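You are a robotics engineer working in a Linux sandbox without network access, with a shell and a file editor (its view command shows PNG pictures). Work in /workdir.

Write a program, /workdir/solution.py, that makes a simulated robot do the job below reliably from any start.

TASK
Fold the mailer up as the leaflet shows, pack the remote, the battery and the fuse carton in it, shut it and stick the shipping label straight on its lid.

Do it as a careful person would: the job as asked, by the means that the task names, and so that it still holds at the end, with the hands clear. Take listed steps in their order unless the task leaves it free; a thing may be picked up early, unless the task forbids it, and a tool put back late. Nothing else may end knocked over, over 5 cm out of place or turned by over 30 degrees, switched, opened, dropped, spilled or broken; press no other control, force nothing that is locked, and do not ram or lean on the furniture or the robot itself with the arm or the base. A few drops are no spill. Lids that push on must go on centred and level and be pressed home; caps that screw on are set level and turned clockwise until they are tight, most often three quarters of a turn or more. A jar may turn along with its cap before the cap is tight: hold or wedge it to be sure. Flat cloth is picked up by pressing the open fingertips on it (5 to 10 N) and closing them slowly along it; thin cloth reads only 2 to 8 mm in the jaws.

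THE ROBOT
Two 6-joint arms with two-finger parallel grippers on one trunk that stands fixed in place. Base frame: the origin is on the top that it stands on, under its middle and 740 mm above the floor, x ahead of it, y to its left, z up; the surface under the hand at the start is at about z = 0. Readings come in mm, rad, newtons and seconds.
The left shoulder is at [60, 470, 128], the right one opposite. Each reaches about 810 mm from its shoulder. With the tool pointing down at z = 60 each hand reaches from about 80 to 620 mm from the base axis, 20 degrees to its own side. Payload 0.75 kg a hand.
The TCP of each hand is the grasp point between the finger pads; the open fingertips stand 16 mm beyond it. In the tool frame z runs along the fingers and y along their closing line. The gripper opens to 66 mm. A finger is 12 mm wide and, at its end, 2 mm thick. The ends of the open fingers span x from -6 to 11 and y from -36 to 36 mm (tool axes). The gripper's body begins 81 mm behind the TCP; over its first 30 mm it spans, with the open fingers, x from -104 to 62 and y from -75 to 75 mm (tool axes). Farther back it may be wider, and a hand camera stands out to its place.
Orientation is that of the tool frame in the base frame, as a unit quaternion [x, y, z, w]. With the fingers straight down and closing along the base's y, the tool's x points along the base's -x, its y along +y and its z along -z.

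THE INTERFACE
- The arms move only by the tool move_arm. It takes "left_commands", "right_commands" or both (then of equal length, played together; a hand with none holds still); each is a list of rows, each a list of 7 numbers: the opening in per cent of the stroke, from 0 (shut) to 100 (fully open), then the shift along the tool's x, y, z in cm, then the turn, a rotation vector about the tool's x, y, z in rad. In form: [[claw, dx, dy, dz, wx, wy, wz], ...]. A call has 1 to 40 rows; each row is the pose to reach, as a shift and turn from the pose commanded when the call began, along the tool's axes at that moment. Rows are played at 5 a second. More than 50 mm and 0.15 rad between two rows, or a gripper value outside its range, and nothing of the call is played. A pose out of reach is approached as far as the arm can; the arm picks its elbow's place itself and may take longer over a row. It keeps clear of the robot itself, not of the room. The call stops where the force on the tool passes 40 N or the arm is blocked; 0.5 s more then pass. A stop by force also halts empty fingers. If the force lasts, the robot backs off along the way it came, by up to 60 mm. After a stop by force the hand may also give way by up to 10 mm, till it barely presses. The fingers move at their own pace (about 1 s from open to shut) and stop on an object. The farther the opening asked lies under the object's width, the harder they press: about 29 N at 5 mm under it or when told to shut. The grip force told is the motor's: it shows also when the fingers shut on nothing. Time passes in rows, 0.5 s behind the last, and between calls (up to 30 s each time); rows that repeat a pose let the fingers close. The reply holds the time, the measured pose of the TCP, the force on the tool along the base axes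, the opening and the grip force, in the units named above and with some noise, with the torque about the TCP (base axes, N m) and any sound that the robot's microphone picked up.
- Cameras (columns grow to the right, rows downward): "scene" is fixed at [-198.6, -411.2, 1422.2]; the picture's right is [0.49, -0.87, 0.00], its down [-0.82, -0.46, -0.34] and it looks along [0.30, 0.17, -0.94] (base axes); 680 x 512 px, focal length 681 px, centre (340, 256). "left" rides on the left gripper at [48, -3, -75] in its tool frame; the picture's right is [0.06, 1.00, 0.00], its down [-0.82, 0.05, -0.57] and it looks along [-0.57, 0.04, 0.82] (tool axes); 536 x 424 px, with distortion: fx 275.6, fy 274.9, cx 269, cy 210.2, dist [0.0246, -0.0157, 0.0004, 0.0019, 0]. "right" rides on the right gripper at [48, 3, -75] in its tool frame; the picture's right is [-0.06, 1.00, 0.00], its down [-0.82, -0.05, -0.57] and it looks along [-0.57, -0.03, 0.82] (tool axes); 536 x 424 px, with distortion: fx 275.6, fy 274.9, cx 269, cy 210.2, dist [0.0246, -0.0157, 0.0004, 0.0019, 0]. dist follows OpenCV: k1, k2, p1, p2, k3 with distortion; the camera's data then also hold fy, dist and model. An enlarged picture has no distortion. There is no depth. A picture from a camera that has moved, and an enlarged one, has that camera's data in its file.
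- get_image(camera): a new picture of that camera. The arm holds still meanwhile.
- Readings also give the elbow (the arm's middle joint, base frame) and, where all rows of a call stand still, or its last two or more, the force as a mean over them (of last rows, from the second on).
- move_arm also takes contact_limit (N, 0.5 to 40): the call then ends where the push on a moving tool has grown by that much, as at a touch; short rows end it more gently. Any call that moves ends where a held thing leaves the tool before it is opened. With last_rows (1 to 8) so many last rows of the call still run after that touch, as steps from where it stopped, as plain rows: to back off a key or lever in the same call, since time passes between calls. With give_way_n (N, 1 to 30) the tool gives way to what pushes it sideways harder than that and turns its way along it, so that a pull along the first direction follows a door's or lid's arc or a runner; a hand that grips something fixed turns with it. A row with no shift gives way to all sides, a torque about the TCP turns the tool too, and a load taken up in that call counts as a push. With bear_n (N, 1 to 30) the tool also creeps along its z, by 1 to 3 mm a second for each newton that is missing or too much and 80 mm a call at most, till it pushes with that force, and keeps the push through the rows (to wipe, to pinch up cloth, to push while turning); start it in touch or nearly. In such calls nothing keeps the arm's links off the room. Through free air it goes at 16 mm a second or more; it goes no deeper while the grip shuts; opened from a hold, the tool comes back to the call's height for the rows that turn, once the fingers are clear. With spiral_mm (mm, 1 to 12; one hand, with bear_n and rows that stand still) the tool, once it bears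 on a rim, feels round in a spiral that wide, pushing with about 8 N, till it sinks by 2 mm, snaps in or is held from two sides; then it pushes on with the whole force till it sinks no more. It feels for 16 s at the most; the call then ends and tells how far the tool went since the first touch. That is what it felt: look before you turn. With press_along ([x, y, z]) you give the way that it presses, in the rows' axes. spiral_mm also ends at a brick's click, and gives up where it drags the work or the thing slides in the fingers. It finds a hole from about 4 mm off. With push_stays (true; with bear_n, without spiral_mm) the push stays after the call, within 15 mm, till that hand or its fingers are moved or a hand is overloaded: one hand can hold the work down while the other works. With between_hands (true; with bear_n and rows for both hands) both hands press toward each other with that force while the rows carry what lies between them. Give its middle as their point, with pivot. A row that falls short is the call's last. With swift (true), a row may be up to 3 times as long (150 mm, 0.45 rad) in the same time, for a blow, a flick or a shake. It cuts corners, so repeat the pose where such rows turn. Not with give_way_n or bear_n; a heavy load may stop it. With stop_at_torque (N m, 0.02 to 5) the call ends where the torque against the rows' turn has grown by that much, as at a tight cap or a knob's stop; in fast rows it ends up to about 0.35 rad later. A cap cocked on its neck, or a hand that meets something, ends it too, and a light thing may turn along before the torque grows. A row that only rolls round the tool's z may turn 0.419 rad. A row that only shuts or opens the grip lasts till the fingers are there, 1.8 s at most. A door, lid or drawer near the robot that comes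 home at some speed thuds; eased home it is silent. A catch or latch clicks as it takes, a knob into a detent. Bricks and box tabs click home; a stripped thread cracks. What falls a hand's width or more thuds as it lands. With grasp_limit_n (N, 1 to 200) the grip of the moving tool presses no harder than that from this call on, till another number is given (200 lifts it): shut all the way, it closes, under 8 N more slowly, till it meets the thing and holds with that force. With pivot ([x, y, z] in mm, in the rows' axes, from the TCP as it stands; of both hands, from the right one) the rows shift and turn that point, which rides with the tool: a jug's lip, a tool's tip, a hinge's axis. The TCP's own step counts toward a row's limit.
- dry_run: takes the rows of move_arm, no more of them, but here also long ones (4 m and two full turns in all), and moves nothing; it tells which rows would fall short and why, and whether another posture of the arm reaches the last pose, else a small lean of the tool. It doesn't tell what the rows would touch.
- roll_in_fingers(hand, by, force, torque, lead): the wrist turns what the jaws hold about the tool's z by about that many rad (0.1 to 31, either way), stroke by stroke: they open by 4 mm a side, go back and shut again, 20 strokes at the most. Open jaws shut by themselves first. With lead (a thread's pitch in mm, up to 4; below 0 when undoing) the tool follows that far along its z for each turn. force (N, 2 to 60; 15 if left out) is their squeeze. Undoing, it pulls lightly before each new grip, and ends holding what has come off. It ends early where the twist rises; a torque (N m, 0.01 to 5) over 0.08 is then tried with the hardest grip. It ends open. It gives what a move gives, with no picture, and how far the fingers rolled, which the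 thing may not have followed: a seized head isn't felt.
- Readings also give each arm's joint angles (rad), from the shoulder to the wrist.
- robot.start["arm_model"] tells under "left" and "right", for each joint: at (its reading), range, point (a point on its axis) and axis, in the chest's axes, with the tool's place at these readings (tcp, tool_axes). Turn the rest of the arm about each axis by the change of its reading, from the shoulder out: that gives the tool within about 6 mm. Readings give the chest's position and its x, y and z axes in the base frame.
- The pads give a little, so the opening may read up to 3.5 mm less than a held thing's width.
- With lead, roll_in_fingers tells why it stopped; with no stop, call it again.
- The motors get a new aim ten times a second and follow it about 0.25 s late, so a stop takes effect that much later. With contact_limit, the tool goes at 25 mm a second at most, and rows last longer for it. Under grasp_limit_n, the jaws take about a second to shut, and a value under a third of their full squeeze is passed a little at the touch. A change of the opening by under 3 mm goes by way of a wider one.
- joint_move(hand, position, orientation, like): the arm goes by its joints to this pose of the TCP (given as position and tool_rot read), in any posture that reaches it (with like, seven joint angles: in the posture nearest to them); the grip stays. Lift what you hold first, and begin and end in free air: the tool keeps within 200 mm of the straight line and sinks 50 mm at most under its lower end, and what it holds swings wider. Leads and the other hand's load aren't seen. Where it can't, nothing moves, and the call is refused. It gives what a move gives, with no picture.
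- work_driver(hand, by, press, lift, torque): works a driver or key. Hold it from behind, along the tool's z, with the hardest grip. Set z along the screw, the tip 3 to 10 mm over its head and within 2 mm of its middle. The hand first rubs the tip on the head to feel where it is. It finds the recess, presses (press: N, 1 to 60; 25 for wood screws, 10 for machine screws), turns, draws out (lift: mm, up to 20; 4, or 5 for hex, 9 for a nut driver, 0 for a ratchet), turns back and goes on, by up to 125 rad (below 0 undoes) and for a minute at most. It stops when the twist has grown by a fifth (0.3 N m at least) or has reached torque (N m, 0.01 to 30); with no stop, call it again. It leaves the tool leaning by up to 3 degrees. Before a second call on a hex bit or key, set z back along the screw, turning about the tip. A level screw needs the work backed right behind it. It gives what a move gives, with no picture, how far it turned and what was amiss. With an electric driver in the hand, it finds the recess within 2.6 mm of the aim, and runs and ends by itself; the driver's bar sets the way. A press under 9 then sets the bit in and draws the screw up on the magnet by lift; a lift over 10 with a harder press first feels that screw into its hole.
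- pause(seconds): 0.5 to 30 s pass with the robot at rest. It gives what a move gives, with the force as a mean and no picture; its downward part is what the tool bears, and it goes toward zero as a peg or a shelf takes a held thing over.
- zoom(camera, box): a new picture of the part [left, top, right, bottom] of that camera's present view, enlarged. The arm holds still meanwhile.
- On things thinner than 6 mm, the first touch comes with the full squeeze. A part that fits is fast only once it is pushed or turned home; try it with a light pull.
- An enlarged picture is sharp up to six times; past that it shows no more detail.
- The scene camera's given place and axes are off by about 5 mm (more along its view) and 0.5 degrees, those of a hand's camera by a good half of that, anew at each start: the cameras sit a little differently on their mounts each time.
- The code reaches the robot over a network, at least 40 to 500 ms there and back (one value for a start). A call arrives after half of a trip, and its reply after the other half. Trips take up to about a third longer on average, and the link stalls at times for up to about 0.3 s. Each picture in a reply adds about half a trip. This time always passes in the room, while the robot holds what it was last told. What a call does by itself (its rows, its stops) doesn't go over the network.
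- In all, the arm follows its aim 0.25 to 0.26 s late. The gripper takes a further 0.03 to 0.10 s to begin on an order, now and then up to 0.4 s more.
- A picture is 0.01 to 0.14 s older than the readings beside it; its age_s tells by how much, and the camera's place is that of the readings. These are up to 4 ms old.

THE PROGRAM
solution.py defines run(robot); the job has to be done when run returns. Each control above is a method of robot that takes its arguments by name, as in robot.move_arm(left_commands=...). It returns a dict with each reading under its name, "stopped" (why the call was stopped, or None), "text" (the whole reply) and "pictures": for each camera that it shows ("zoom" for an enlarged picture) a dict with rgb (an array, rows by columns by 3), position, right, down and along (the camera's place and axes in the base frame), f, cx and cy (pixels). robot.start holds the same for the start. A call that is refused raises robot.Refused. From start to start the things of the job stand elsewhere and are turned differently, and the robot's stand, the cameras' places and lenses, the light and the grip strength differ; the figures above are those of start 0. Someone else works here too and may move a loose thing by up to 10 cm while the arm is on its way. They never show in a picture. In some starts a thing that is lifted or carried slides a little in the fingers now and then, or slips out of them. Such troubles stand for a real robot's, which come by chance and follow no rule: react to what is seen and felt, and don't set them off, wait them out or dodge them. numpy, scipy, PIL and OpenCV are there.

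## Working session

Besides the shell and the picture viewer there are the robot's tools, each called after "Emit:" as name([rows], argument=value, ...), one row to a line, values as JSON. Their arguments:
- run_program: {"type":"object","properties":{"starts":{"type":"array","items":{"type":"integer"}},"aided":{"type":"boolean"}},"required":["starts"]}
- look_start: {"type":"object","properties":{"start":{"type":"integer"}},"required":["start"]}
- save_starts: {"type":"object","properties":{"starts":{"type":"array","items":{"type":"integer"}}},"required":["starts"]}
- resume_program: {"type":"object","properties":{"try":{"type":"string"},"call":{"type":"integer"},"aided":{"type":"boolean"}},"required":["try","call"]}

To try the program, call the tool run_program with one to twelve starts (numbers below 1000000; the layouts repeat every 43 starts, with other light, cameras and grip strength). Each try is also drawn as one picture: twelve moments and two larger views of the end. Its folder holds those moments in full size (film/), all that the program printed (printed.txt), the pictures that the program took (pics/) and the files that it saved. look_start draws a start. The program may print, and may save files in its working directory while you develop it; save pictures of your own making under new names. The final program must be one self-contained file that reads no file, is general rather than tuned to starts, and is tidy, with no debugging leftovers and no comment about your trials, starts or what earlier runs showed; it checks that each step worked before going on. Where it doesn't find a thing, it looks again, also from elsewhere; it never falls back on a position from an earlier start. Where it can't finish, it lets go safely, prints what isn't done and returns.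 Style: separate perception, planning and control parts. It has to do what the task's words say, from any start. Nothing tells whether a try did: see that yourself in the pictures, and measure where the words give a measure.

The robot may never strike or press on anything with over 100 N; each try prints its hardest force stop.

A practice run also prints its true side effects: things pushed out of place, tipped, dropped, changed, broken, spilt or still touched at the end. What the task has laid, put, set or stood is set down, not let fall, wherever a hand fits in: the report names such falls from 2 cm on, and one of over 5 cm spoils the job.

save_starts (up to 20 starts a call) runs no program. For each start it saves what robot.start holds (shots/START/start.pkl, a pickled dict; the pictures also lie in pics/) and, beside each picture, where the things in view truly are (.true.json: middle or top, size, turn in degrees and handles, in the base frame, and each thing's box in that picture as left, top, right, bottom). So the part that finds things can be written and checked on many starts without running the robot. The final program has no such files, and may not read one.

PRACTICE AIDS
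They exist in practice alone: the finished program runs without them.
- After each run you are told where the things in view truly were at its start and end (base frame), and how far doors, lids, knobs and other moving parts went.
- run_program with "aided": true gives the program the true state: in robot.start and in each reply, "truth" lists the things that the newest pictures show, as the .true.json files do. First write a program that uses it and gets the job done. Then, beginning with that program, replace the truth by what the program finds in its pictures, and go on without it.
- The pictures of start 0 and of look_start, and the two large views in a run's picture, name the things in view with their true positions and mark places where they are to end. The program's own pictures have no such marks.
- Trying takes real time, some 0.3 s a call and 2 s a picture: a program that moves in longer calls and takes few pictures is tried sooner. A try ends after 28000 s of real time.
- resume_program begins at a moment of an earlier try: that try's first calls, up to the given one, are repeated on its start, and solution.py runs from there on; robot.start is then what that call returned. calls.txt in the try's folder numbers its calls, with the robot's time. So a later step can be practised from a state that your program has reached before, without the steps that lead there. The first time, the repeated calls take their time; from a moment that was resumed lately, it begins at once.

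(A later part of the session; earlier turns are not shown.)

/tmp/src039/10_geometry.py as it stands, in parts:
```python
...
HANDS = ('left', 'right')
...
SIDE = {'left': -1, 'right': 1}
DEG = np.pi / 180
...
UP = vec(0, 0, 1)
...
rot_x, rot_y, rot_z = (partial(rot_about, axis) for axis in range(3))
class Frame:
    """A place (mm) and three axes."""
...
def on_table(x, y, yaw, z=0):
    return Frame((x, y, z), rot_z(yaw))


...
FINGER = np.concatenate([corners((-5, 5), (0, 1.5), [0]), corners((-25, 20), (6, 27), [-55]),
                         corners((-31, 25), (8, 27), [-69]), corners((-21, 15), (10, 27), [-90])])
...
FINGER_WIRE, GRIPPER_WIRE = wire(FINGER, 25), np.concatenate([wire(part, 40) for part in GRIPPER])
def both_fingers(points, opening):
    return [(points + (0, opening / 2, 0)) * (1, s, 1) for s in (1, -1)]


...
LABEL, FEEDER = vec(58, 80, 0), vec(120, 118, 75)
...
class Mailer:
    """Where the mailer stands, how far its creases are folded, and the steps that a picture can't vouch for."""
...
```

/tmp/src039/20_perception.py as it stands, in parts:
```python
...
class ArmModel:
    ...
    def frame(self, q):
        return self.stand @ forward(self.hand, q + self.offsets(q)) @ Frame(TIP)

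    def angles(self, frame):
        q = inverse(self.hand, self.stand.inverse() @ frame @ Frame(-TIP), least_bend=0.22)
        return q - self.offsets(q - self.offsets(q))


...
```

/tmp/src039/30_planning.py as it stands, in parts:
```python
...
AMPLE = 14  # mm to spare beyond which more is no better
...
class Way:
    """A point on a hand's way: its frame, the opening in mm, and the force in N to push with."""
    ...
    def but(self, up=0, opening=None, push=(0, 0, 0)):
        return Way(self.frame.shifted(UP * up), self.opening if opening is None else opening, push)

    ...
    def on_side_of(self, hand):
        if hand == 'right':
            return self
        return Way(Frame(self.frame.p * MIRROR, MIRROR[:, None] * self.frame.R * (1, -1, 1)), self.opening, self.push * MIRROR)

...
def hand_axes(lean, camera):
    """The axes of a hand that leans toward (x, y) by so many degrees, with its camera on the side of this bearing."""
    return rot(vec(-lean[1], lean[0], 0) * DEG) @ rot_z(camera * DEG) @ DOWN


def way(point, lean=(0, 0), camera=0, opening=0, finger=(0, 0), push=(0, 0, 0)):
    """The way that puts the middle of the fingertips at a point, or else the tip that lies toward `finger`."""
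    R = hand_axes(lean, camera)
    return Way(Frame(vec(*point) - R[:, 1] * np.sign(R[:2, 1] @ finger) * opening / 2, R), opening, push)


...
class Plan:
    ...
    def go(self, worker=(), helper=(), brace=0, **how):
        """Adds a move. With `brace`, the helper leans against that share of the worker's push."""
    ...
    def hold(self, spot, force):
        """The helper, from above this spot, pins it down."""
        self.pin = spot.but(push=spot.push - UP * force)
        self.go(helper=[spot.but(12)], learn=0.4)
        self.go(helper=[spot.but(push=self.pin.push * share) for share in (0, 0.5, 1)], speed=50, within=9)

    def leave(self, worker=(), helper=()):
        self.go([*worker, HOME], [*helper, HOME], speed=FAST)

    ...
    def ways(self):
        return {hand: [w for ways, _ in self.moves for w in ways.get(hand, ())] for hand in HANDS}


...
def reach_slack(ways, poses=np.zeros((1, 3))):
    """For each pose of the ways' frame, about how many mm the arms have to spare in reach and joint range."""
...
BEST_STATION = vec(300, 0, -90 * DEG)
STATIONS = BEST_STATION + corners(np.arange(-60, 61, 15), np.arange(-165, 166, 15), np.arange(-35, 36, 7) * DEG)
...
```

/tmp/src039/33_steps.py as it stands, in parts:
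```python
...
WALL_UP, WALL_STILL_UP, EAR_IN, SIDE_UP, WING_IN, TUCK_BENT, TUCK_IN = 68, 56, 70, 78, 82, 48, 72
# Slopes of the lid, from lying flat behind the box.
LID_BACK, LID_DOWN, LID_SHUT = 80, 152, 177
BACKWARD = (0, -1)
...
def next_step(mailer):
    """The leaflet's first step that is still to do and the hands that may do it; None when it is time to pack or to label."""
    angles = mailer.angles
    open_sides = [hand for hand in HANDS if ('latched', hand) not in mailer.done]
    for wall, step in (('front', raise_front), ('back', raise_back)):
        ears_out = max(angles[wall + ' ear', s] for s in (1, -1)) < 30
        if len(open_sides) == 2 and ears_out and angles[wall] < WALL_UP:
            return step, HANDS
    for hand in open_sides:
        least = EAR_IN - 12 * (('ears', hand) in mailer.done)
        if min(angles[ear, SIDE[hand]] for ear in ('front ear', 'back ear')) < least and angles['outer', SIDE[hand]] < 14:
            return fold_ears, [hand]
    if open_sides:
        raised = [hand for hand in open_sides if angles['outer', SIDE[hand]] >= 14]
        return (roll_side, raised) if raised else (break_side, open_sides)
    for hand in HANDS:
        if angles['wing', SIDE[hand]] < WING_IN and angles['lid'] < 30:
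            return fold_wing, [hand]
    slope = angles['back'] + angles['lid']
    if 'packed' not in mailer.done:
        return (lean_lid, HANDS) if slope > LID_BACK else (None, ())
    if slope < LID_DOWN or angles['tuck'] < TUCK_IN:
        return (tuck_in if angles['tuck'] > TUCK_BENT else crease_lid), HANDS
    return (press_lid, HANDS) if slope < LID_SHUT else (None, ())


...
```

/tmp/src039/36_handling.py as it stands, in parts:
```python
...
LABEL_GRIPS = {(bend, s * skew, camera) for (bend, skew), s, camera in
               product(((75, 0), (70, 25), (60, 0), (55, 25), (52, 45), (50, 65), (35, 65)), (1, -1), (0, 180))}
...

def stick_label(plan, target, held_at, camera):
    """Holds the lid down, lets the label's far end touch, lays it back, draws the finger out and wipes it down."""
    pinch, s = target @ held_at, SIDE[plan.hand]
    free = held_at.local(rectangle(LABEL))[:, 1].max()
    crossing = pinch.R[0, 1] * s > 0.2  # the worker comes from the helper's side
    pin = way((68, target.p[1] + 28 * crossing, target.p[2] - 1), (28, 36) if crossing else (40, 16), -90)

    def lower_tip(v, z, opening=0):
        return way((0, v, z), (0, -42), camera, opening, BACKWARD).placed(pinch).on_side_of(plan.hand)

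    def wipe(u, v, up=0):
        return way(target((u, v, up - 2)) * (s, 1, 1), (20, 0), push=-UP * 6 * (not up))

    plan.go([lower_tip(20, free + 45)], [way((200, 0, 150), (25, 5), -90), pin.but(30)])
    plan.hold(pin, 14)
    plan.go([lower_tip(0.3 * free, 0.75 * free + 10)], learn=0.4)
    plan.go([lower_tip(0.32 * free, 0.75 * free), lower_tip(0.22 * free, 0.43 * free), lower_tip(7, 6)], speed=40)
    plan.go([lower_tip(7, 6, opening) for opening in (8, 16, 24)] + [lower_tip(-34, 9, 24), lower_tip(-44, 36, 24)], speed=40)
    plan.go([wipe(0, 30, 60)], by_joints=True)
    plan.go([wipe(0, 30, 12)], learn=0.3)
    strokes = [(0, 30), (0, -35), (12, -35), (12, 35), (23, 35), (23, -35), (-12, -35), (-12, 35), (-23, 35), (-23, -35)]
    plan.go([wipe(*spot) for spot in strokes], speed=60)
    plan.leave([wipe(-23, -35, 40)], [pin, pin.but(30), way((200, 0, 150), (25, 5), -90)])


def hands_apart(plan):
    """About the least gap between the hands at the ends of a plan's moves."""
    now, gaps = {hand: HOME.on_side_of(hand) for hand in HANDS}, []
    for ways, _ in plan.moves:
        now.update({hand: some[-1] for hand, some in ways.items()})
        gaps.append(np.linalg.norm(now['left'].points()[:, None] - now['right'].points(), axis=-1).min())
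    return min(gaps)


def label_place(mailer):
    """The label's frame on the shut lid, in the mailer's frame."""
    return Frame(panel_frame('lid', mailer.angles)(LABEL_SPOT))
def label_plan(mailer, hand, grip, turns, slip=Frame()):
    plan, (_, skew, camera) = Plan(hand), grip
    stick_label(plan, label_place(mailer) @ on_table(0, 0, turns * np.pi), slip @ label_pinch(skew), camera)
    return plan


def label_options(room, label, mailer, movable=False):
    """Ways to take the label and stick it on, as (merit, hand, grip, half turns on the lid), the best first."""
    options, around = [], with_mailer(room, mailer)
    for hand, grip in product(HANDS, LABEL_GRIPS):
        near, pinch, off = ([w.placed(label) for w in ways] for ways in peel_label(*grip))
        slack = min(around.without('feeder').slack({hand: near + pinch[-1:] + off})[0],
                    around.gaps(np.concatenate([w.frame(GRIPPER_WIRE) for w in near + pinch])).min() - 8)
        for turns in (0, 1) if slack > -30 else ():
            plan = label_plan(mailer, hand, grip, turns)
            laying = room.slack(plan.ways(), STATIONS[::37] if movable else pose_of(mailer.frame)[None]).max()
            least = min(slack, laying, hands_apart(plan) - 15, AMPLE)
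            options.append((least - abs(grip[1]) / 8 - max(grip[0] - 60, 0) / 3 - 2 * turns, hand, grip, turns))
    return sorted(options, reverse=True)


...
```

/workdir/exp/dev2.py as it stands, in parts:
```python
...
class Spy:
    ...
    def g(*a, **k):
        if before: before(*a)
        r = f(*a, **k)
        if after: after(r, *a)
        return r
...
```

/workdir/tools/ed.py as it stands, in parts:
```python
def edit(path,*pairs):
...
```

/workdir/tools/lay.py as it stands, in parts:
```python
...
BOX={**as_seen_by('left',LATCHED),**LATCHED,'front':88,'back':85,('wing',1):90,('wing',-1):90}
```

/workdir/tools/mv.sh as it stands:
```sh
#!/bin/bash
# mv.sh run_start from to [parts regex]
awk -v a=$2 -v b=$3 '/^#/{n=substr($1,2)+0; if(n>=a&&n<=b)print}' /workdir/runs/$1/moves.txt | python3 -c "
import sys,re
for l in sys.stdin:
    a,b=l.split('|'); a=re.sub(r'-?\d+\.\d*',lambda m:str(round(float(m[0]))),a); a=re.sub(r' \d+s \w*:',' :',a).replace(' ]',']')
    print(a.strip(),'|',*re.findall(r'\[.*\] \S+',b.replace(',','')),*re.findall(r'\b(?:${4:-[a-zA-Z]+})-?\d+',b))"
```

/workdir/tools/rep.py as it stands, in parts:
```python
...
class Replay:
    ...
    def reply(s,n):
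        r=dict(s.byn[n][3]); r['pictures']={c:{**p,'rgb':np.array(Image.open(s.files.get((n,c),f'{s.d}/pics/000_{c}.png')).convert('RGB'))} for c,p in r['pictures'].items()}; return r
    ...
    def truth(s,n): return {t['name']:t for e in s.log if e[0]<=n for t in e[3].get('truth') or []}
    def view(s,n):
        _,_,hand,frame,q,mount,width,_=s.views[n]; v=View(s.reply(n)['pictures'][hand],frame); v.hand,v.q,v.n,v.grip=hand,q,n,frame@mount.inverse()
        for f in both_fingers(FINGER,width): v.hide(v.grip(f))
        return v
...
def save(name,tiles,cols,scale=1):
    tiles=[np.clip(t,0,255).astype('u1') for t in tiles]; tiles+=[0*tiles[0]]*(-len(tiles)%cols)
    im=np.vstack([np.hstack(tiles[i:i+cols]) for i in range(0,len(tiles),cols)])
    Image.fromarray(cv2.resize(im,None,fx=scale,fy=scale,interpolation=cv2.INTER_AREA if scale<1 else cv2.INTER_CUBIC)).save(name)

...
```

```bash
cd /workdir && cat tools/py.sh; cat tools/rep.py | head -40; tools/py.sh <<'E'
from rep import *
for run,a,b in (('039_start133',371,396),('039_start89',339,366)):
    R=Replay('/workdir/runs/'+run)
    for n,name,k,r in R.log:
        if a<=n<=b:
            T={t['name']:t for t in r.get('truth') or []}
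            t=T.get('shipping label'); m=T.get('mailer')
            if t and name=='move_arm': print(n,{x:t[x] for x in t if x not in('name','box','size')}, m and m['yaw'])
E
```

```text
#!/bin/bash
# runs stdin as python in tools/
cd /workdir/tools; cat > /workdir/tools/_t.py; python3 _t.py "$@"
"""offline replay helpers"""
import sys,os,pickle,glob,json,time,types,numpy as np
from PIL import Image
sol=types.ModuleType('sol'); sys.modules['sol']=sol
exec(compile(''.join(open(f).read() for f in sorted(glob.glob('/workdir/src/*.py'))),'/workdir/solution.py','exec'),sol.__dict__)
globals().update({k:v for k,v in sol.__dict__.items() if not k.startswith('__')})
np.set_printoptions(precision=1,suppress=True,linewidth=200)
def short(n): return n[0].upper() if isinstance(n, str) else ''.join(w[0] for w in n[0].split()) + ('R' if n[1] > 0 else 'L')
def fmt(A, lim=2.5): return ' '.join(f'{short(n)}{a:.0f}' for n, a in A.items() if abs(a) > lim)
def fpose(F): return f'({F.p[0]:.0f},{F.p[1]:.0f},{F.yaw / DEG:.1f})' if F else 'NONE'
class Replay:
    class Refused(Exception): pass
    def __init__(s,d):
        s.d=d if '/' in d else '/workdir/runs/'+d; s.log,s.data,s.G=pickle.load(open(s.d+'/log.pkl','rb')); s.i=0; s.byn={e[0]:e for e in s.log}
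        s.files={}
        for c in('left','right','zoom'):
            ns=[e[0] for e in s.log[1:] if c in e[3]['pictures']]; fs=sorted(glob.glob(f'{s.d}/pics/*_{c}.png'),key=lambda f:int(os.path.basename(f).split('_')[0]))
            s.files.update({(n,c):f for n,f in zip(ns[::-1],fs[::-1])})
        s.views={e[1]:e for e in s.data if e[0]=='view'}
    @property
    def start(s): return s.reply(0)
    def reply(s,n):
        r=dict(s.byn[n][3]); r['pictures']={c:{**p,'rgb':np.array(Image.open(s.files.get((n,c),f'{s.d}/pics/000_{c}.png')).convert('RGB'))} for c,p in r['pictures'].items()}; return r
    def next(s,name):
        s.i+=1; assert s.log[s.i][1]==name,(s.i,name,s.log[s.i][1]); return s.reply(s.log[s.i][0])
    def move_arm(s,**k): return s.next('move_arm')
    def get_image(s,**k): return s.next('get_image')
    def zoom(s,**k): return s.next('zoom')
    def truth(s,n): return {t['name']:t for e in s.log if e[0]<=n for t in e[3].get('truth') or []}
    def view(s,n):
        _,_,hand,frame,q,mount,width,_=s.views[n]; v=View(s.reply(n)['pictures'][hand],frame); v.hand,v.q,v.n,v.grip=hand,q,n,frame@mount.inverse()
        for f in both_fingers(FINGER,width): v.hide(v.grip(f))
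        return v
    def err(s,name,F,n):
        t=s.truth(n)['shipping label' if name=='label' else name]
        if F is None: return None
        D=(s.G@on_table(*t['centre'][:2],t['yaw']*DEG)).inverse()@F
        return on_table(*D.p[:2],D.yaw if name=='label' else wrap(2*D.yaw)/2)
def save(name,tiles,cols,scale=1):
    tiles=[np.clip(t,0,255).astype('u1') for t in tiles]; tiles+=[0*tiles[0]]*(-len(tiles)%cols)
372 {'centre': [290.0, -330.0, 75.0], 'yaw': -82.0, 'tilt': 0, 'foot_top_z': [75.0, 76.0]} -83.0
374 {'centre': [290.0, -330.0, 75.0], 'yaw': -82.0, 'tilt': 0, 'foot_top_z': [75.0, 76.0]} -83.0
375 {'centre': [290.0, -330.0, 75.0], 'yaw': -82.0, 'tilt': 0, 'foot_top_z': [75.0, 76.0]} -83.0
377 {'centre': [296.0, -329.0, 87.0], 'yaw': -82.0, 'tilt': 0, 'foot_top_z': [75.0, 98.0]} -83.0
379 {'centre': [316.0, -329.0, 136.0], 'yaw': -83.0, 'tilt': 62, 'foot_top_z': [100.0, 171.0]} -83.0
380 {'centre': [317.0, -332.0, 189.0], 'yaw': -83.0, 'tilt': 62, 'foot_top_z': [153.0, 224.0]} -83.0
381 {'centre': [316.0, -1.0, 154.0], 'yaw': -13.0, 'tilt': 74, 'foot_top_z': [114.0, 195.0]} -83.0
383 {'centre': [336.0, 1.0, 189.0], 'yaw': -83.0, 'tilt': 51, 'foot_top_z': [158.0, 220.0]} -83.0
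384 {'centre': [334.0, 1.0, 164.0], 'yaw': -83.0, 'tilt': 51, 'foot_top_z': [133.0, 194.0]} -83.0
385 {'centre': [333.0, 1.0, 163.0], 'yaw': -83.0, 'tilt': 51, 'foot_top_z': [132.0, 194.0]} -83.0
386 {'centre': [334.0, 1.0, 163.0], 'yaw': -83.0, 'tilt': 51, 'foot_top_z': [133.0, 194.0]} -83.0
387 {'centre': [333.0, 2.0, 113.0], 'yaw': -83.0, 'tilt': 52, 'foot_top_z': [82.0, 144.0]} -83.0
388 {'centre': [334.0, 2.0, 83.0], 'yaw': -83.0, 'tilt': 0, 'foot_top_z': [73.0, 94.0]} -83.0
389 {'centre': [330.0, 1.0, 72.0], 'yaw': -84.0, 'tilt': 4, 'foot_top_z': [70.0, 74.0]} -83.0
390 {'centre': [330.0, 1.0, 72.0], 'yaw': -84.0, 'tilt': 4, 'foot_top_z': [70.0, 74.0]} -83.0
391 {'centre': [330.0, 1.0, 72.0], 'yaw': -84.0, 'tilt': 4, 'foot_top_z': [70.0, 74.0]} -83.0
392 {'centre': [342.0, 9.0, 72.0], 'yaw': -74.0, 'tilt': 2, 'foot_top_z': [70.0, 74.0]} -73.0
393 {'centre': [342.0, 8.0, 72.0], 'yaw': -74.0, 'tilt': 2, 'foot_top_z': [70.0, 74.0]} -73.0
396 {'centre': [342.0, 8.0, 72.0], 'yaw': -74.0, 'tilt': 2, 'foot_top_z': [70.0, 74.0]} -73.0
340 {'centre': [226.0, -418.0, 75.0], 'yaw': -113.0, 'tilt': 0, 'foot_top_z': [75.0, 76.0]} -94.0
341 {'centre': [226.0, -418.0, 75.0], 'yaw': -113.0, 'tilt': 0, 'foot_top_z': [75.0, 76.0]} -94.0
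343 {'centre': [226.0, -418.0, 75.0], 'yaw': -113.0, 'tilt': 0, 'foot_top_z': [75.0, 76.0]} -94.0
344 {'centre': [226.0, -418.0, 75.0], 'yaw': -113.0, 'tilt': 0, 'foot_top_z': [75.0, 76.0]} -94.0
346 {'centre': [230.0, -421.0, 86.0], 'yaw': -114.0, 'tilt': 1, 'foot_top_z': [75.0, 96.0]} -94.0
348 {'centre': [250.0, -428.0, 138.0], 'yaw': -116.0, 'tilt': 53, 'foot_top_z': [106.0, 171.0]} -94.0
349 {'centre': [250.0, -429.0, 189.0], 'yaw': -116.0, 'tilt': 53, 'foot_top_z': [156.0, 221.0]} -94.0
350 {'centre': [278.0, 11.0, 146.0], 'yaw': 39.0, 'tilt': 76, 'foot_top_z': [101.0, 190.0]} -94.0
352 {'centre': [297.0, 24.0, 187.0], 'yaw': 74.0, 'tilt': 53, 'foot_top_z': [153.0, 221.0]} -94.0
353 {'centre': [297.0, 23.0, 161.0], 'yaw': 74.0, 'tilt': 53, 'foot_top_z': [127.0, 195.0]} -94.0
354 {'centre': [297.0, 23.0, 161.0], 'yaw': 74.0, 'tilt': 53, 'foot_top_z': [126.0, 195.0]} -94.0
355 {'centre': [297.0, 23.0, 161.0], 'yaw': 74.0, 'tilt': 53, 'foot_top_z': [127.0, 195.0]} -94.0
356 {'centre': [296.0, 23.0, 110.0], 'yaw': 74.0, 'tilt': 54, 'foot_top_z': [76.0, 145.0]} -94.0
357 {'centre': [295.0, 17.0, 82.0], 'yaw': 94.0, 'tilt': 2, 'foot_top_z': [70.0, 94.0]} -94.0
358 {'centre': [296.0, 17.0, 72.0], 'yaw': 94.0, 'tilt': 2, 'foot_top_z': [70.0, 74.0]} -94.0
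359 {'centre': [296.0, 17.0, 72.0], 'yaw': 94.0, 'tilt': 2, 'foot_top_z': [70.0, 74.0]} -94.0
360 {'centre': [296.0, 17.0, 72.0], 'yaw': 94.0, 'tilt': 2, 'foot_top_z': [70.0, 74.0]} -94.0
361 {'centre': [323.0, 15.0, 72.0], 'yaw': 107.0, 'tilt': 2, 'foot_top_z': [70.0, 74.0]} -81.0
362 {'centre': [323.0, 15.0, 72.0], 'yaw': 107.0, 'tilt': 2, 'foot_top_z': [70.0, 74.0]} -81.0
365 {'centre': [323.0, 15.0, 72.0], 'yaw': 107.0, 'tilt': 2, 'foot_top_z': [70.0, 74.0]} -81.0
```

```bash
cd /workdir && cat tools/ed.py tools/dry.py tools/lay.py tools/dryall.sh tools/drysum.py
```

```text
def edit(path,*pairs):
    path=path if path[0]=='/' else '/workdir/'+path; s=open(path).read()
    for p in pairs:
        if len(p)==2:
            assert s.count(p[0])==1,(s.count(p[0]),p[0][:80]); s=s.replace(*p)
        else:
            a=s.index(p[0]); b=s.index(p[1],a) if p[1] else len(s); s=s[:a]+p[2]+s[b:]
    open(path,'w').write(s)
"""plays src on a perfect robot with true things; reports moves, clearances and joint limits.  dry.py [-v] starts"""
import sys,os,pickle,time,glob,json,traceback,numpy as np
V='-v' in sys.argv
src=''.join(open(f).read() for f in sorted(glob.glob('/workdir/src/*.py'))); exec(compile(src,'solution.py','exec')); LINES=src.splitlines()
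np.set_printoptions(precision=0,suppress=True,linewidth=200)
def truth(n):
    T={}
    for f in sorted(glob.glob(f'/workdir/shots/{n}/pics/*.true.json')):
        d=json.load(open(f))
        for t in (d if isinstance(d,list) else d['things']): T[t['name']]=t
    return T
class Solid:
    def __init__(s,c,step=14): s.faces=np.unique(ConvexHull(c).equations.round(4),axis=0); s.points=wire(np.array(c,float),step)
    def gap(s,p): return (p@s.faces[:,:3].T+s.faces[:,3]).max(1).min()
GS=[Solid(g) for g in GRIPPER]; FS={s:Solid(FINGER*(1,s,1)) for s in(1,-1)}
PS={n:Solid([(u,v,z) for u,v in p[3] for z in(0,CARD)],8) for n,p in PANELS.items()}
def parts(w): return [(w.frame,s) for s in GS]+[(w.frame@Frame((0,s*w.opening/2,0)),f) for s,f in FS.items()]
def gapb(A,B):
    g=[]
    for a,b in((A,B),(B,A)):
        p=np.concatenate([f(s.points) for f,s in a]); g+=[s.gap(f.local(p)) for f,s in b]
    return min(g)
class Fake:
    class Refused(Exception): pass
    def __init__(s,n): s.start=pickle.load(open(f'/workdir/shots/{n}/start.pkl','rb')); s.t=0; s.n=0
    def move_arm(s,**k):
        s.t+=len(k['left_commands'])/5+.8; s.n+=1; r=dict(s.start); r['stopped']=None; r['text']='time_s'; r['heard']='click, click'
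        for h in HANDS:
            a=job.rig[h]; F=forward(h,a.wanted); r[h+'_position']=F.p; r[h+'_tool_rot']=Rotation.from_matrix(F.R).as_quat(); r[h+'_width']=a.aim.opening+2
        return r
trace=[]; oc=Arm.command
def command(a,w): r=oc(a,w); trace.append((a.hand,w,a.wanted)); return r
Arm.command=command
om=Rig.move; moving=set()
def move(rig,ways,*a,**k):
    trace.clear(); om(rig,ways,*a,**k); o=''
    if not trace: return
    P={h:[(w,q) for hh,w,q in trace if hh==h] for h in HANDS}
    g=min([gapb(parts(a),parts(b)) for (a,_),(b,_) in list(zip(*P.values()))[::-2] if np.linalg.norm(a.frame.p-b.frame.p)<330]+[99])
    if g<(15 if V else 6): o+=f' HANDS {g:.0f}'
    for h in ways:
        Q=np.array([q for _,q in P[h]])
        for j in range(6):
            if Q[:,j].min()<[-3,-1.75,.3,-3,.17,-3][j] or Q[:,j].max()>JOINT_HIGH[j]+.03: o+=f' {h[0]}q{j} {Q[:,j].min():.2f}..{Q[:,j].max():.2f}'
        if len(Q)>1 and np.abs(np.diff(Q,axis=0)).max()>.6: o+=f' {h[0]}jump {np.abs(np.diff(Q,axis=0)).max():.2f}'
        pts=np.concatenate([w.points() for w,_ in P[h]])
        for n in('tall','bases','feeder'):
            g=ROOM.only(n).gaps(pts).min()
            if g<4 and not(n=='feeder' and stage=='stick'): o+=f' {h[0]}:{n} {g:.0f}'
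        m=job.mailer
        for n in PANELS:
            c=n; mv=False
            while c: mv|=c in moving; c=PANELS[c][0]
            fr=panel_frame(n,m.angles)
            if mv or np.allclose(fr.R,np.eye(3)) or (moving and not V): continue
            if PS[n].gap((m.frame@fr).local(pts))>25: continue
            g=min(gapb(parts(w),[(m.frame@fr,PS[n])]) for w,_ in P[h])
            if g<(3 if V else 0): o+=f' {h[0]}:{n} {g:.0f}'
    if o:
        f=[f for f in traceback.extract_stack() if f.filename=='solution.py'][-1]
        print('   !',WHERE[0] if f.name=='perform' else f.name+': '+LINES[f.lineno-1].strip()[:45],'->',o)
Rig.move=move; WHERE=['']; TAG={}
og=Plan.go
def go(p,*a,**k):
    og(p,*a,**k); f=sys._getframe(1)
    while f.f_code.co_name in('hold','leave'): f=f.f_back
    TAG[id(p.moves[-1][0])]=(p,f.f_code.co_name+': '+LINES[f.f_lineno-1].strip()[:50])
Plan.go=go; op=Rig.perform
def perform(rig,moves,frame=Frame()):
    for mv in moves:
        p,WHERE[0]=TAG.get(id(mv[0]),(None,'slide')); moving.clear()
        moving.update(['x']+[k for k,v in p.result.items() if abs(v-job.mailer.angles[k])>20] if p else ['floor']); op(rig,[mv],frame)
    moving.clear(); LOG.append(WHERE[0].split(':')[0][:9]+(f'({p.hand[0]}{job.room.slack(p.ways(),pose_of(job.mailer.frame)[None])[0]:.0f})' if p else ''))
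Rig.perform=perform
fit_mailer=lambda v,e,b:(e,0); Rig.look=lambda *a:None; Job.calibrate=lambda *a:None
find_in_box=lambda *a:None; SLABS['label'].fit=lambda v,f,r:f
def find_thing(v,n,near): return job.label if n=='label' else job.items[n]
def spy(name,fmt):
    f=globals()[name]
    def g(*a,**k):
        t=time.time(); r=f(*a,**k); LOG.append(fmt(r,*a)+(f'[{time.time()-t:.1f}s]' if V else '')); return r
    globals()[name]=g
spy('best_station',lambda r,*a:f'STATION{r*(1,1,1/DEG)}'); spy('parking_place',lambda r,*a:f'PARK {a[1][:3]}{r.p[:2]}')
spy('label_options',lambda r,*a:f'LABEL {r[0][0]:.0f}{r[0][1:]}' if r else 'NOLABEL'); spy('cage',lambda r,ro,p:f'cage{r[0]}/{len(p)-1}')
spy('slide_path',lambda r,ro,m,g:f'path{ro.without(*ITEMS).gaps(carried(m.points(),r[2:])).min():.0f}')
for n in map(int,[a for a in sys.argv[1:] if a!='-v']):
    fake=Fake(n); job=Job(fake); T=truth(n); F=lambda k,z=0:on_table(*T[k]['centre'][:2],T[k]['yaw']*DEG,z); LOG=[]; TAG.clear()
    job.mailer=Mailer(F('mailer')); job.items={k:F(k) for k in ITEMS}; job.label=F('shipping label',75)
    g=map_grid(0); v=job.rig.scene; tab=clear_table([v])
    ys,xs=np.nonzero(cv2.morphologyEx(tab.astype('u1'),cv2.MORPH_OPEN,np.ones((5,5)))); clear=cv2.fillConvexPoly(np.zeros(MAP_SHAPE,'u1'),cv2.convexHull(np.c_[xs,ys].astype('i4')),1)>0
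    if n not in(5,37): clear|=(g[...,0]>-80)&(g[...,0]<690)&(abs(g[...,1])<560)
    if 'leaflet' in T: clear&=~map_area(F('leaflet')(rectangle(T['leaflet']['size'])))
    else:
        w=cv2.morphologyEx((v.from_above((v.brightness>105)&~v.table&~v.card,g)&((g[...,0]>440)|(g[...,0]<0))).astype('u1'),cv2.MORPH_CLOSE,np.ones((25,25)))>0; clear&=~w
    job.fixed=fixtures(clear,job.mailer,job.items,job.label); ROOM=job.room
    try:
        for stage in('set_up','fold','pack','fold','stick'): getattr(job,stage)()
    except (CannotGoOn,Blocked) as e: LOG.append('FAIL '+str(e))
    print(n,' '.join(LOG).replace('.]',']').replace('. ',' '),f't={fake.t:.0f} calls={fake.n}',flush=True)
from rep import *
from layouts import truth
def layout(n):
    T=truth(n); F=lambda k,z=0:on_table(*T[k]['centre'][:2],T[k]['yaw']*DEG,z)
    mailer=Mailer(F('mailer')); items={k:F(k) for k in ITEMS}; label=F('shipping label',75); g=map_grid(0)
    clear=(g[...,0]<690)
    if 'leaflet' in T: clear&=~map_area(F('leaflet')(rectangle(T['leaflet']['size'])))
    return fixtures(clear,mailer,items,label),items,label
BOX={**as_seen_by('left',LATCHED),**LATCHED,'front':88,'back':85,('wing',1):90,('wing',-1):90}
#!/bin/bash
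cd /workdir; (timeout 1500 python3 tools/dry.py $(seq 0 2 42) > /tmp/d0.txt 2>&1 & timeout 1500 python3 tools/dry.py $(seq 1 2 42) > /tmp/d1.txt 2>&1; wait)
grep -hv '^   !' /tmp/d0.txt /tmp/d1.txt | sort -n | python3 -c "
import sys,re
for l in sys.stdin:
    if not l[0].isdigit(): print(l.rstrip()); continue
    print(l.split()[0],*re.findall(r'path-\d+|cage\S+|\w+\([lr]-\d+\)|FAIL.*',l),'tows',l.count('slide')-l.count('cage'),'park',l.count('PARK'),re.sub(r\"[' ]|ight|eft\",'',(re.findall(r'LABEL.*?\d\)(?= )',l)+[''])[0][5:]),end=' | ')
"
import re,sys,collections
C=collections.defaultdict(list)
for f in sys.argv[1:]:
    cur=[]
    for l in open(f):
        if l.startswith('   !'): cur.append(l)
        else:
            n=l.split()[0]
            for w in cur:
                where,what=w[5:].rsplit('->',1)
                for k,v in re.findall(r"(HANDS|[lr]q\d|[lr]jump|[lr]:\([^)]*\)|[lr]:\w+) (\S+)",what):
                    C[(where[:48].strip(),re.sub(r"^[lr]:?|, -?1|[(')]",'',k))].append((n,v))
            cur=[]
for k,v in sorted(C.items(),key=lambda kv:-len(kv[1])):
    v=[x for x in v if x[0] not in '1 5 16 18 24 26 37 39 40'.split()] if 'all' not in __import__('os').environ else v
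    if v: print(len(v),k[0],'|',k[1],' '.join(f'{a}:{b}' for a,b in v[:3]))
```

```bash
cd /workdir && tools/py.sh <<'E'
from ed import edit
edit('src/36_handling.py',('def stick_label(','def hands_apart(','''def stick_label(plan, target, held_at, camera):
    """Holds the lid down, lets the label's far end touch, lays it back, draws the finger out and dabs it down."""
    s, free, sideways = SIDE[plan.hand], LABEL[1] / 2 - held_at.p[1], (target @ held_at).R[0, 1]
    crossing = sideways * s > 0.2  # the worker comes from the helper's side
    pin = way((68, target.p[1] + 28 * crossing, target.p[2] - 1), (28, 36) if crossing else (40, 16), -90)
    # The label bends only across its length, however it is held.
    slope = (48 + 14 * abs(sideways)) * DEG
    R = rot_x(-slope) @ held_at.R @ hand_axes((0, -90), camera)
    lowest = 6 - min(np.concatenate(both_fingers(FINGER[:8], 0)) @ R[2])

    def lower_tip(z, ahead=0, opening=0):
        point = held_at.p * (1, 1, 0) + (0, z * np.tan(slope / 2) + ahead, z) + rot_x(-slope) @ UP * opening / 2
        return Way(target @ Frame(point, R), opening).on_side_of(plan.hand)

    def dab(u, v, up=0, force=0):
        return way(target((u, v, up)) * (s, 1, 1), (20, 0), 90, push=-UP * force)

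    touching = free * np.sin(slope)
    plan.go([lower_tip(free + 45, -25)], [way((200, 0, 150), (25, 5), -90), pin.but(30)])
    plan.hold(pin, 14)
    plan.go([lower_tip(touching + 10, -5)], learn=0.4)
    plan.go([lower_tip(touching), lower_tip(0.6 * touching, 1.5), lower_tip(lowest, 4)], speed=40)
    plan.go([lower_tip(lowest, 4, opening) for opening in (8, 16, 24)]
            + [lower_tip(lowest + 3, -38, 24), lower_tip(lowest + 30, -60, 24)], speed=40)
    plan.go([lower_tip(70, -80, 24), dab(0, 30, 60)], by_joints=True)
    plan.go([dab(0, 30, 12)], learn=0.3)
    plan.go([dab(u, v, *how) for v, u in product(np.linspace(34, -34, 8), (-15, 15))
             for how in ((7, 0), (0, 0), (-1, 7), (-1, 7), (7, 0))], speed=150)
    plan.leave([dab(15, -34, 40)], [pin, pin.but(30), way((200, 0, 150), (25, 5), -90)])


def clear_of_box(ways):
    return (np.abs(np.concatenate([w.frame(GRIPPER_WIRE) for w in ways])) - (99, 66, 75)).max(1).min()


'''),
('least = min(slack, laying, hands_apart(plan) - 15, AMPLE)','least = min(slack, laying, hands_apart(plan) - 15, clear_of_box(plan.ways()[hand]), AMPLE)'))
edit('src/33_steps.py',("""    if slope < LID_DOWN or angles['tuck'] < TUCK_IN:
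""","""    # A lid that stays level hides its flap, and would spring up if that were not in.
    if slope < LID_DOWN or (slope < LID_LEVEL and angles['tuck'] < TUCK_IN):
"""),("LID_BACK, LID_DOWN, LID_SHUT = 80, 152, 177","LID_BACK, LID_DOWN, LID_LEVEL, LID_SHUT = 80, 152, 170, 177"))
E
tools/py.sh <<'E'
from lay import *
shut=Mailer(on_table(*BEST_STATION),{**BOX,'back':86,'lid':95,'tuck':85})
for hand in HANDS:
  for grip in sorted({(60,g[1],g[2]) for g in LABEL_GRIPS}):
    o=[]
    for turns in (0,1):
        p=label_plan(shut,hand,grip,turns); W=p.ways()
        o.append(f"t{turns} reach {reach_slack(W,BEST_STATION[None])[0]:4.0f} (best {reach_slack(W,STATIONS[::37]).max():3.0f}) apart {hands_apart(p):3.0f} box {clear_of_box(W[hand]):3.0f} low {W[hand][4].frame.p[2]-72:.0f}")
    if hand=='right': print(hand,grip[1:],*o,sep=' | ')
E
```

```text
right | (-65, 0) | t0 reach -110 (best  -4) apart   4 box   3 low 20 | t1 reach   81 (best  86) apart  28 box  17 low 20
right | (-65, 180) | t0 reach -108 (best  -8) apart   5 box  -1 low 16 | t1 reach   81 (best  86) apart  28 box  16 low 16
right | (-45, 0) | t0 reach  -69 (best  23) apart  11 box  23 low 11 | t1 reach   81 (best  86) apart  28 box  29 low 11
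right | (-45, 180) | t0 reach  -65 (best   7) apart  13 box  11 low 11 | t1 reach   81 (best  86) apart  28 box  24 low 11
right | (-25, 0) | t0 reach   -9 (best  42) apart  42 box  36 low 9 | t1 reach   21 (best  75) apart  28 box  43 low 9
right | (-25, 180) | t0 reach  -23 (best  12) apart  42 box  35 low 9 | t1 reach   16 (best  77) apart  28 box  35 low 9
right | (0, 0) | t0 reach   85 (best  83) apart  44 box  47 low 8 | t1 reach  -65 (best  37) apart  26 box  47 low 8
right | (0, 180) | t0 reach  -22 (best  20) apart  44 box  47 low 8 | t1 reach  -70 (best  67) apart  17 box  47 low 8
right | (25, 0) | t0 reach   46 (best  77) apart  44 box  35 low 9 | t1 reach -115 (best -22) apart   1 box  35 low 9
right | (25, 180) | t0 reach  -28 (best  46) apart  44 box  36 low 9 | t1 reach -118 (best -23) apart   3 box  40 low 9
right | (45, 0) | t0 reach  -29 (best  67) apart  44 box  24 low 11 | t1 reach -141 (best -48) apart   3 box  11 low 11
right | (45, 180) | t0 reach  -26 (best  67) apart  44 box  23 low 11 | t1 reach -143 (best -48) apart   1 box  24 low 11
right | (65, 0) | t0 reach  -28 (best  58) apart  44 box  15 low 16 | t1 reach -153 (best -39) apart   2 box  -1 low 16
right | (65, 180) | t0 reach   37 (best  58) apart  44 box  17 low 20 | t1 reach -154 (best -38) apart   2 box  14 low 20
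```

```bash
cd /workdir && grep -n -A40 ' pack$' runs/039_start125/out.txt | cut -c1-220
```

```text
61:@299 pack
62-  label (11, ('right', (55, 25, 0), 0))
63-  slide to [285.  90. -83.]
64-  #308 741s (283,89,-83.6) d(0,-2,-0.6) 
65-  #311 saw remote err(-0,-1,0.1)
66-  #313 saw remote err(-2,-1,-0.0)
67-  #327 778s (283,89,-83.5) d(0,0,0.1) 
68-  in box remote (-47,6,178.5)
69-  #329 saw battery err(-0,0,-0.8)
70-  #331 saw battery err(-1,0,-0.3)
71-  #345 819s (283,89,-83.5) d(-0,-0,-0.0) 
72-  in box battery (54,3,178.5)
73-  #348 saw fuse carton err(-2,1,-0.1)
74-  #350 saw fuse carton err(-3,0,0.2)
75-  #364 866s (283,89,-83.6) d(-0,-0,-0.1) 
76-  in box fuse carton (6,8,-176.4)
77-   rem[-51   7  11] 179 t0 bat[55  5 11] -0 t0 fus[ 5  7 11] -0 t0 shi[ 294 -192   75] 6 t0
78-@364 crease_lid
79-  by left slack 18
80-  #371 884s (251,95,-64.5) d(-10,-31,19.1) L-16 T-4
81-  #374 893s (251,96,-64.5) d(-1,0,-0.0) L-16 T-6
82-@374 crease_lid
83-  by left slack 2
84-   >> 379 ['stopped in row 7 (left hand): the force on the tool passed its limit at 45 N (the readings are from after the stop); the commanded pose is now the mea']
85-  #383 926s (200,65,-49.6) d(6,-59,14.9) B91 L54 T-9 wR105 wL104 ERR(-1,0,0.2) wR17 wL10
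86-  #386 932s (200,65,-49.1) d(0,-1,0.5) B90 L54 T-11 wR91
87-@386 crease_lid
88-  by right slack -39
89-   >> 387 ['left hand out of reach, approached as far as the arm can: row 22 (row 22: joint 6 at its end (1 is at the shoulder); short by 19.0 mm and 0.122 rad)']
90-  #391 950s (200,65,-49.2) d(-0,1,-0.1) L54 T-11 wL96
91-@391 crease_lid
92-  by right slack -39
93-   >> 392 ['left hand out of reach, approached as far as the arm can: row 22 (row 22: joint 6 at its end (1 is at the shoulder); short by 18.0 mm and 0.122 rad)']
94-  #396 968s (200,65,-49.0) d(0,-1,0.1) L54 T-11 ERR(-1,-1,0.9) 
95-@396 crease_lid
96-  by right slack -40
97-   >> 397 ['left hand out of reach, approached as far as the arm can: row 22 (row 22: joint 6 at its end (1 is at the shoulder); short by 19.0 mm and 0.122 rad)']
98-  #401 986s (200,65,-49.1) d(-0,0,-0.1) L55 T-11
99-@401 crease_lid
100-  by right slack -40
101-END 992s real 1939s F89 B91 L53 T-9 oR90 rR81 iR99 beR90 feR90 wR88 oL90 rL82 iL97 beL90 feL90 wL94
```

```bash
cd /workdir && tools/mv.sh 039_start125 364 382 'F|B|L|T'; echo; tools/mv.sh 039_start133 340 370 'F|B|L|T'
```

```text
#365 :1300 l[-16 174 200] e[-1 1 3] F[-4 -7 -2] w0 r[126 -10 97] e[1 0 0] F[0 1 3] w0 | [282 88 2] -84 F89 B84 L-20 T-9
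#366 :1301 r[95 -8 88] e[0 2 1] F[4 -3 1] w0 | [282 88 2] -84 F89 B83 L-20 T-9
#367 :1301 r[103 -15 52] e[9 -5 -23] F[0 0 2] w0 | [282 88 2] -84 F89 B83 L-20 T-9
#368 :1803 l[-15 175 204] e[0 2 4] F[0 0 -2] w12 r[103 -15 167] e[0 0 -3] F[0 0 -4] w12 | [282 88 2] -84 F89 B84 L-19 T-9
#369 :1849 l[-229 14 251] e[1 -1 1] F[2 5 2] w66 r[228 13 249] e[-2 -2 -1] F[-2 2 -2] w65 | [249 95 2] -65 F89 B84 L-16 T-6
#372 :1849 l[-230 14 252] e[0 -1 2] F[5 1 4] w66 r[227 13 251] e[-3 -2 1] F[3 -8 -4] w65 | [249 95 2] -65 B84 L-16 T-6
#375 :1300 l[-15 162 208] e[0 1 2] F[-5 -2 -2] w0 r[125 -11 97] e[0 0 0] F[0 1 2] w0 | [249 95 2] -65 F89 B84 L-16 T-6
#376 :1301 r[95 -10 88] e[0 0 1] F[2 -7 1] w0 | [249 95 2] -65 F89 B83 L-16 T-6
#377 :1301 r[98 -11 73] e[3 -1 -2] F[5 1 18] w0 | [249 95 2] -65 F89 B84 L-16 T-6
#378 :1350 l[43 -96 83] e[0 1 -2] F[-6 3 1] w0 r[103 -19 44] e[8 -8 -31] F[2 -3 1] w0 | [211 69 2] -59 F89 B91 L86 T-7
#379 :1352 l[51 -98 78] e[0 0 0] F[1 1 3] w0 r[104 -19 44] e[0 0 0] F[0 2 0] w0 | [207 64 2] -54 F89 B91 L88 T-10
#380 :1803 l[51 -99 171] e[-1 -1 1] F[1 0 -4] w12 r[102 -19 173] e[-2 0 3] F[0 0 -4] w12 | [198 64 2] -50 F89 B91 L53 T-9
#381 :1849 l[-233 12 253] e[-3 -3 3] F[4 1 2] w66 r[227 13 253] e[-4 -2 3] F[-1 0 -3] w66 | [198 64 2] -50 F89 B91 L54 T-9

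#341 :1300 l[-18 170 199] e[-3 0 -1] F[-8 -9 -4] w0 r[126 -12 94] e[1 -2 -3] F[1 0 3] w0 | [313 16 2] -83 F87 B84 L-21 T-5
#342 :1301 r[95 -11 85] e[0 -1 -2] F[5 -5 0] w0 | [313 16 2] -83 F87 B84 L-21 T-5
#343 :1301 r[94 -11 75] e[-1 -1 0] F[-2 5 21] w0 | [313 16 2] -83 F87 B84 L-21 T-5
#344 :1350 l[42 -98 83] e[-2 -1 -2] F[1 0 3] w0 r[94 -11 75] e[-1 -1 0] F[-1 4 24] w0 | [313 16 2] -83 F87 B91 L87
#346 :1352 l[43 -85 43] e[-2 0 -2] F[1 -4 1] w0 r[94 -11 75] e[-1 -1 0] F[0 4 26] w0 | [313 16 2] -83 F91 B91 L86 T59
#347 :1353 l[44 -70 169] e[-1 -1 -1] F[-1 0 -4] w0 r[94 -11 75] e[-1 -1 0] F[-1 1 21] w0 | [313 16 2] -83 F91 B91 L52 T31
#348 :1354 l[45 -138 123] e[0 0 0] F[1 0 3] w0 r[94 -11 75] e[-1 -1 0] F[-1 1 21] w0 | [313 16 2] -83 F91 B91 L52 T31
#350 :1355 l[45 -49 95] e[0 1 3] F[1 -3 2] w0 r[94 -11 75] e[-1 -1 0] F[0 5 23] w0 | [313 16 2] -83 F91 B84 L34 T106
#351 :1356 l[44 -111 120] e[-1 0 -1] F[7 2 0] w0 r[94 -11 75] e[0 -2 0] F[0 -1 20] w0 | [313 16 2] -83 F91 B84 L44 T58
#352 :1358 l[-231 15 251] e[-1 0 1] F[-3 -2 -3] w66 r[234 18 249] e[4 3 -1] F[0 1 -3] w66 | [313 16 2] -83 B84 L44 T58
#355 :1300 r[-46 -47 186] e[-1 1 4] F[7 -5 -2] w0 l[-126 -10 97] e[-1 0 0] F[1 1 3] w0 | [313 16 2] -83 F91 B84 L44 T58
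#356 :1301 l[-96 -10 88] e[-1 0 0] F[-5 -3 0] w0 | [313 16 2] -83 F91 B84 L44 T58
#357 :1301 l[-96 -10 74] e[-2 0 -1] F[2 3 19] w0 | [313 16 2] -83 F91 B84 L44 T58
#358 :1365 r[-47 -40 77] e[-2 2 6] F[-1 -3 5] w0 l[-96 -10 74] e[-2 0 -1] F[1 8 22] w0 | [313 16 2] -83 F91 B84 L74 T112
#359 :1367 r[-24 -95 110] e[-4 0 0] F[0 1 -4] w0 l[-96 -11 74] e[-2 0 -1] F[1 3 18] w0 | [313 16 2] -83 F88 B84 L72 T96
#360 :1369 r[233 19 250] e[3 4 0] F[2 -5 -3] w66 l[-232 15 252] e[-2 0 2] F[-1 1 -4] w66 | [313 16 2] -83 B84 L72
#363 :1300 r[0 -17 134] e[0 2 6] F[-5 4 3] w0 l[-126 -10 97] e[-1 0 0] F[1 1 3] w0 | [313 16 2] -83 F88 B84 L72 T96
#364 :1301 l[-95 -11 88] e[0 0 1] F[-5 -4 0] w0 | [313 16 2] -83 F88 B84 L72 T96
#365 :1301 l[-95 -11 74] e[0 -1 -1] F[5 3 12] w0 | [313 16 2] -83 F88 B84 L72 T96
#366 :1379 r[-1 -32 83] e[-1 3 3] F[-2 2 4] w0 | [313 16 2] -83 F88 B84 L92 T86
#368 :1380 r[1 -35 70] e[1 1 -3] F[0 1 6] w0 | [313 16 2] -83 F88 B84 L99 T80
#369 :1382 r[234 19 249] e[4 4 -1] F[0 1 -3] w66 l[-232 15 252] e[-2 0 2] F[0 0 -4] w66 | [313 16 2] -83 B84 L99
```

```bash
cd /workdir && for s in 59 99; do grep -A30 ' pack$' runs/039_start$s/out.txt | cut -c1-200; grep Stopped runs/039_start$s/printed.txt; done; tail -32 runs/039_start48/out.txt | cut -c1-200
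```

```text
@262 pack
  label (3, ('right', (70, -25, 0), 0))
  slide to [285.  15. -90.]
  #271 693s (284,13,-90.3) d(2,-1,-0.3) 
  #274 saw remote err(3,0,0.1)
  #276 saw remote err(3,0,0.2)
  #290 735s (285,13,-90.4) d(0,1,-0.1) 
  in box remote (-47,7,-179.6)
  #293 saw battery err(-1,-1,-0.7)
  #295 saw battery err(-1,-4,0.4)
  #297 saw battery err(-1,-0,0.1)
  #299 saw battery err(-1,-4,-0.1)
  #301 saw battery err(-1,-1,-1.4)
  #303 saw battery err(-1,-4,-0.6)
  #305 saw battery err(-1,-0,-0.9)
  #307 saw battery err(-1,-4,-0.7)
  #309 saw battery err(-1,2,0.2)
  #323 833s (285,13,-90.4) d(-0,0,-0.0) 
  in box battery (49,3,175.4)
  #326 saw fuse carton NONE
END 891s real 1725s F88 B83 L-20 oR90 rR78 iR101 beR90 feR90 wR89 oL90 rL81 iL99 beL90 feL90 wL96
Stopped: the fuse carton is not to be seen. Not done: packing the items, shutting the lid, sticking the label on.
@248 pack
  label (14, ('right', (60, 0, 0), 0))
  slide to [315.  15. -83.]
  #257 614s (317,16,-83.2) d(-1,2,-0.2) 
  #259 saw remote err(0,0,0.1)
  #261 saw remote err(-0,-0,0.2)
  #275 649s (319,17,-84.0) d(-0,3,-0.8) 
  in box remote None
  #279 saw battery err(-1,1,2.4)
  #282 saw battery err(-1,2,4.0)
  nudge battery -82
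   >> 283 ["left hand out of reach, approached as far as the arm can: row 10 (row 10: the arm would meet the robot's body; short by 5.0 mm and 0.157 rad)"]
END 685s real 1402s F89 B84 L-20 T-12 oR90 rR85 iR94 beR90 feR90 wR89 oL90 rL84 iL95 beL90 feL90 wL90
Stopped: a pose is out of reach. Not done: packing the items, shutting the lid, sticking the label on.
calib 6 / 10 (181,-128,151.5) gauge (-4,1,-0.2)
survey rem err(-0,1,-4.8) bat err(1,3,4.2) fus err(1,-0,-0.8) lab err(-2,2,-0.8)
@17 set_up
  slide to [300. -75. -97.]
  #20 saw battery err(-1,1,-1.7)
  #22 saw battery err(-3,-0,-0.1)
  park battery (271,-488,115.7)
  #39 82s (305,-73,-99.8) d(-2,4,-2.8) iR-3
calib 6 / 6 (305,-72,-99.7) gauge (1,3,-0.2)
@48 raise_front
  by left slack 28
  #62 128s (306,-73,-99.5) d(0,2,0.2) F86 feR-8 feL-9
@62 raise_back
  by right slack 4
  #82 179s (302,-72,-100.8) d(0,-4,-1.3) F81 B80 L2 T-12 wR11
@82 fold_ears
  slide to [ 300. -165.  -97.]
  #85 saw remote err(-1,-0,-0.4)
  #87 saw remote err(0,-2,-0.4)
  #89 saw remote err(-1,0,-0.3)
  #91 saw remote err(-0,-3,-0.3)
  #93 saw remote err(-1,0,-0.4)
  #95 saw remote err(-0,-3,-0.4)
  #97 saw remote err(-1,0,-0.4)
  #99 saw remote err(0,-2,-0.3)
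  #101 saw remote err(-1,0,-0.3)
  #103 saw remote err(-0,-2,-0.2)
  #105 saw remote err(-1,0,-0.3)
END 256s real 503s F79 B16 T-13 feR-9 wR10 feL-9
```

```bash
cd /workdir && tools/mv.sh 039_start99 276 290 'F'; tools/mv.sh 039_start59 324 345 'F'; tools/py.sh <<'E'
from rep import *
R=Replay('039_start99'); Q=Replay('039_start59')
print(R.truth(282)['battery'], Q.truth(326)['fuse carton'])
print([e[0] for e in Q.log if e[1]=='zoom'])
z=Q.reply([e[0] for e in Q.log if e[1]=='zoom'][2])['pictures']['zoom']['rgb']
save('/workdir/pics/t.png',[R.view(279).rgb,R.view(282).rgb,Q.view(326).rgb,cv2.resize(z,(536,424))],2,0.9)
E
tail -5 tools/rep.py
```

```text
#277 :1930 l[-383 39 222] e[0 -3 2] F[2 6 2] w66 | [323 14 2] -84 F89
#278 :1931 l[-420 -59 171] e[1 0 1] F[0 4 3] w66 | [323 14 2] -84 F89
#281 :1931 l[-441 -61 89] e[2 -1 -1] F[0 0 3] w66 | [323 14 2] -84 F89
#283 :1994 l[-441 -70 65] e[0 0 0] F[0 1 3] w56 | [323 14 2] -84 F89
#284 :1803 l[-439 -71 173] e[2 -1 3] F[0 1 -4] w66 r[230 18 249] e[0 0 0] F[0 -2 -1] w66 | [323 14 2] -84 F89
#324 :1930 l[-188 -255 218] e[-2 -4 -2] F[5 1 2] w66 | [285 11 2] -91 F88
#325 :1931 l[-241 -248 168] e[-1 -1 -2] F[4 -1 2] w66 | [285 11 2] -91 F88
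#327 :1936 l[-188 -254 219] e[-1 -3 -1] F[-5 0 -4] w66 | [285 11 2] -91 F88
#328 :1849 l[-228 13 251] e[2 -2 1] F[-2 -4 -3] w66 r[227 13 253] e[-2 -2 3] F[1 -1 -2] w65 | [285 11 2] -91
#330 :1849 l[-228 14 252] e[2 -1 2] F[-2 -4 -2] w66 r[227 13 253] e[-3 -2 3] F[1 -1 -1] w65 | [285 11 2] -91
#331 :1869 l[-235 -140 287] e[1 -4 2] F[0 2 -2] w66 r[263 -137 284] e[0 -3 -1] F[-3 2 1] w65 | [285 11 2] -91 F88
#335 :1849 l[-227 16 251] e[3 1 1] F[-3 -4 -4] w66 r[227 15 252] e[-3 0 2] F[3 -4 -3] w65 | [285 11 2] -91
#336 :1849 l[-227 16 251] e[3 1 1] F[-2 -4 -1] w66 r[227 16 253] e[-3 1 3] F[3 -3 -3] w65 | [285 11 2] -91
#337 :1869 l[-407 72 286] e[0 0 1] F[0 -5 -5] w66 r[431 77 287] e[-2 0 2] F[0 -5 -5] w65 | [285 11 2] -91
#341 :1849 l[-230 13 252] e[0 -2 2] F[2 3 2] w66 r[228 13 250] e[-2 -2 0] F[0 1 3] w65 | [285 11 2] -91
#342 :1849 l[-230 13 252] e[0 -2 2] F[2 3 2] w66 r[228 13 249] e[-2 -2 -1] F[1 1 2] w65 | [285 11 2] -91
#343 :1869 l[-184 -107 283] e[2 -1 -2] F[-3 -1 -4] w66 r[212 -105 285] e[-2 -1 0] F[1 0 -4] w65 | [285 11 2] -91 F88
{'name': 'battery', 'centre': [196.0, 446.0, 8.0], 'size': [40.0, 66.0, 16.0], 'yaw': -145.0, 'tilt': 0, 'foot_top_z': [0.0, 16.0]} {'name': 'fuse carton', 'centre': [196.0, 431.0, 8.0], 'size': [42.0, 60.0, 16.0], 'yaw': -135.0, 'tilt': 0, 'foot_top_z': [0.0, 16.0]}
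[4, 17, 329, 334, 340, 346, 352]
    Image.fromarray(cv2.resize(im,None,fx=scale,fy=scale,interpolation=cv2.INTER_AREA if scale<1 else cv2.INTER_CUBIC)).save(name)

_d=open('/workdir/exp/dev2.py').read(); exec(_d[_d.index('TRUE_NAMES = '):_d.index('def short')]+_d[_d.index('def true_angles'):_d.index('class Spy')])
def true_mailer(R,n):
    T={t['name']:t for k in (n-1,n) for t in R.byn[k][3].get('truth') or []}; A=true_angles(T); F=true_pose(T,A); return (R.G@F if F and R.G else None),A
```

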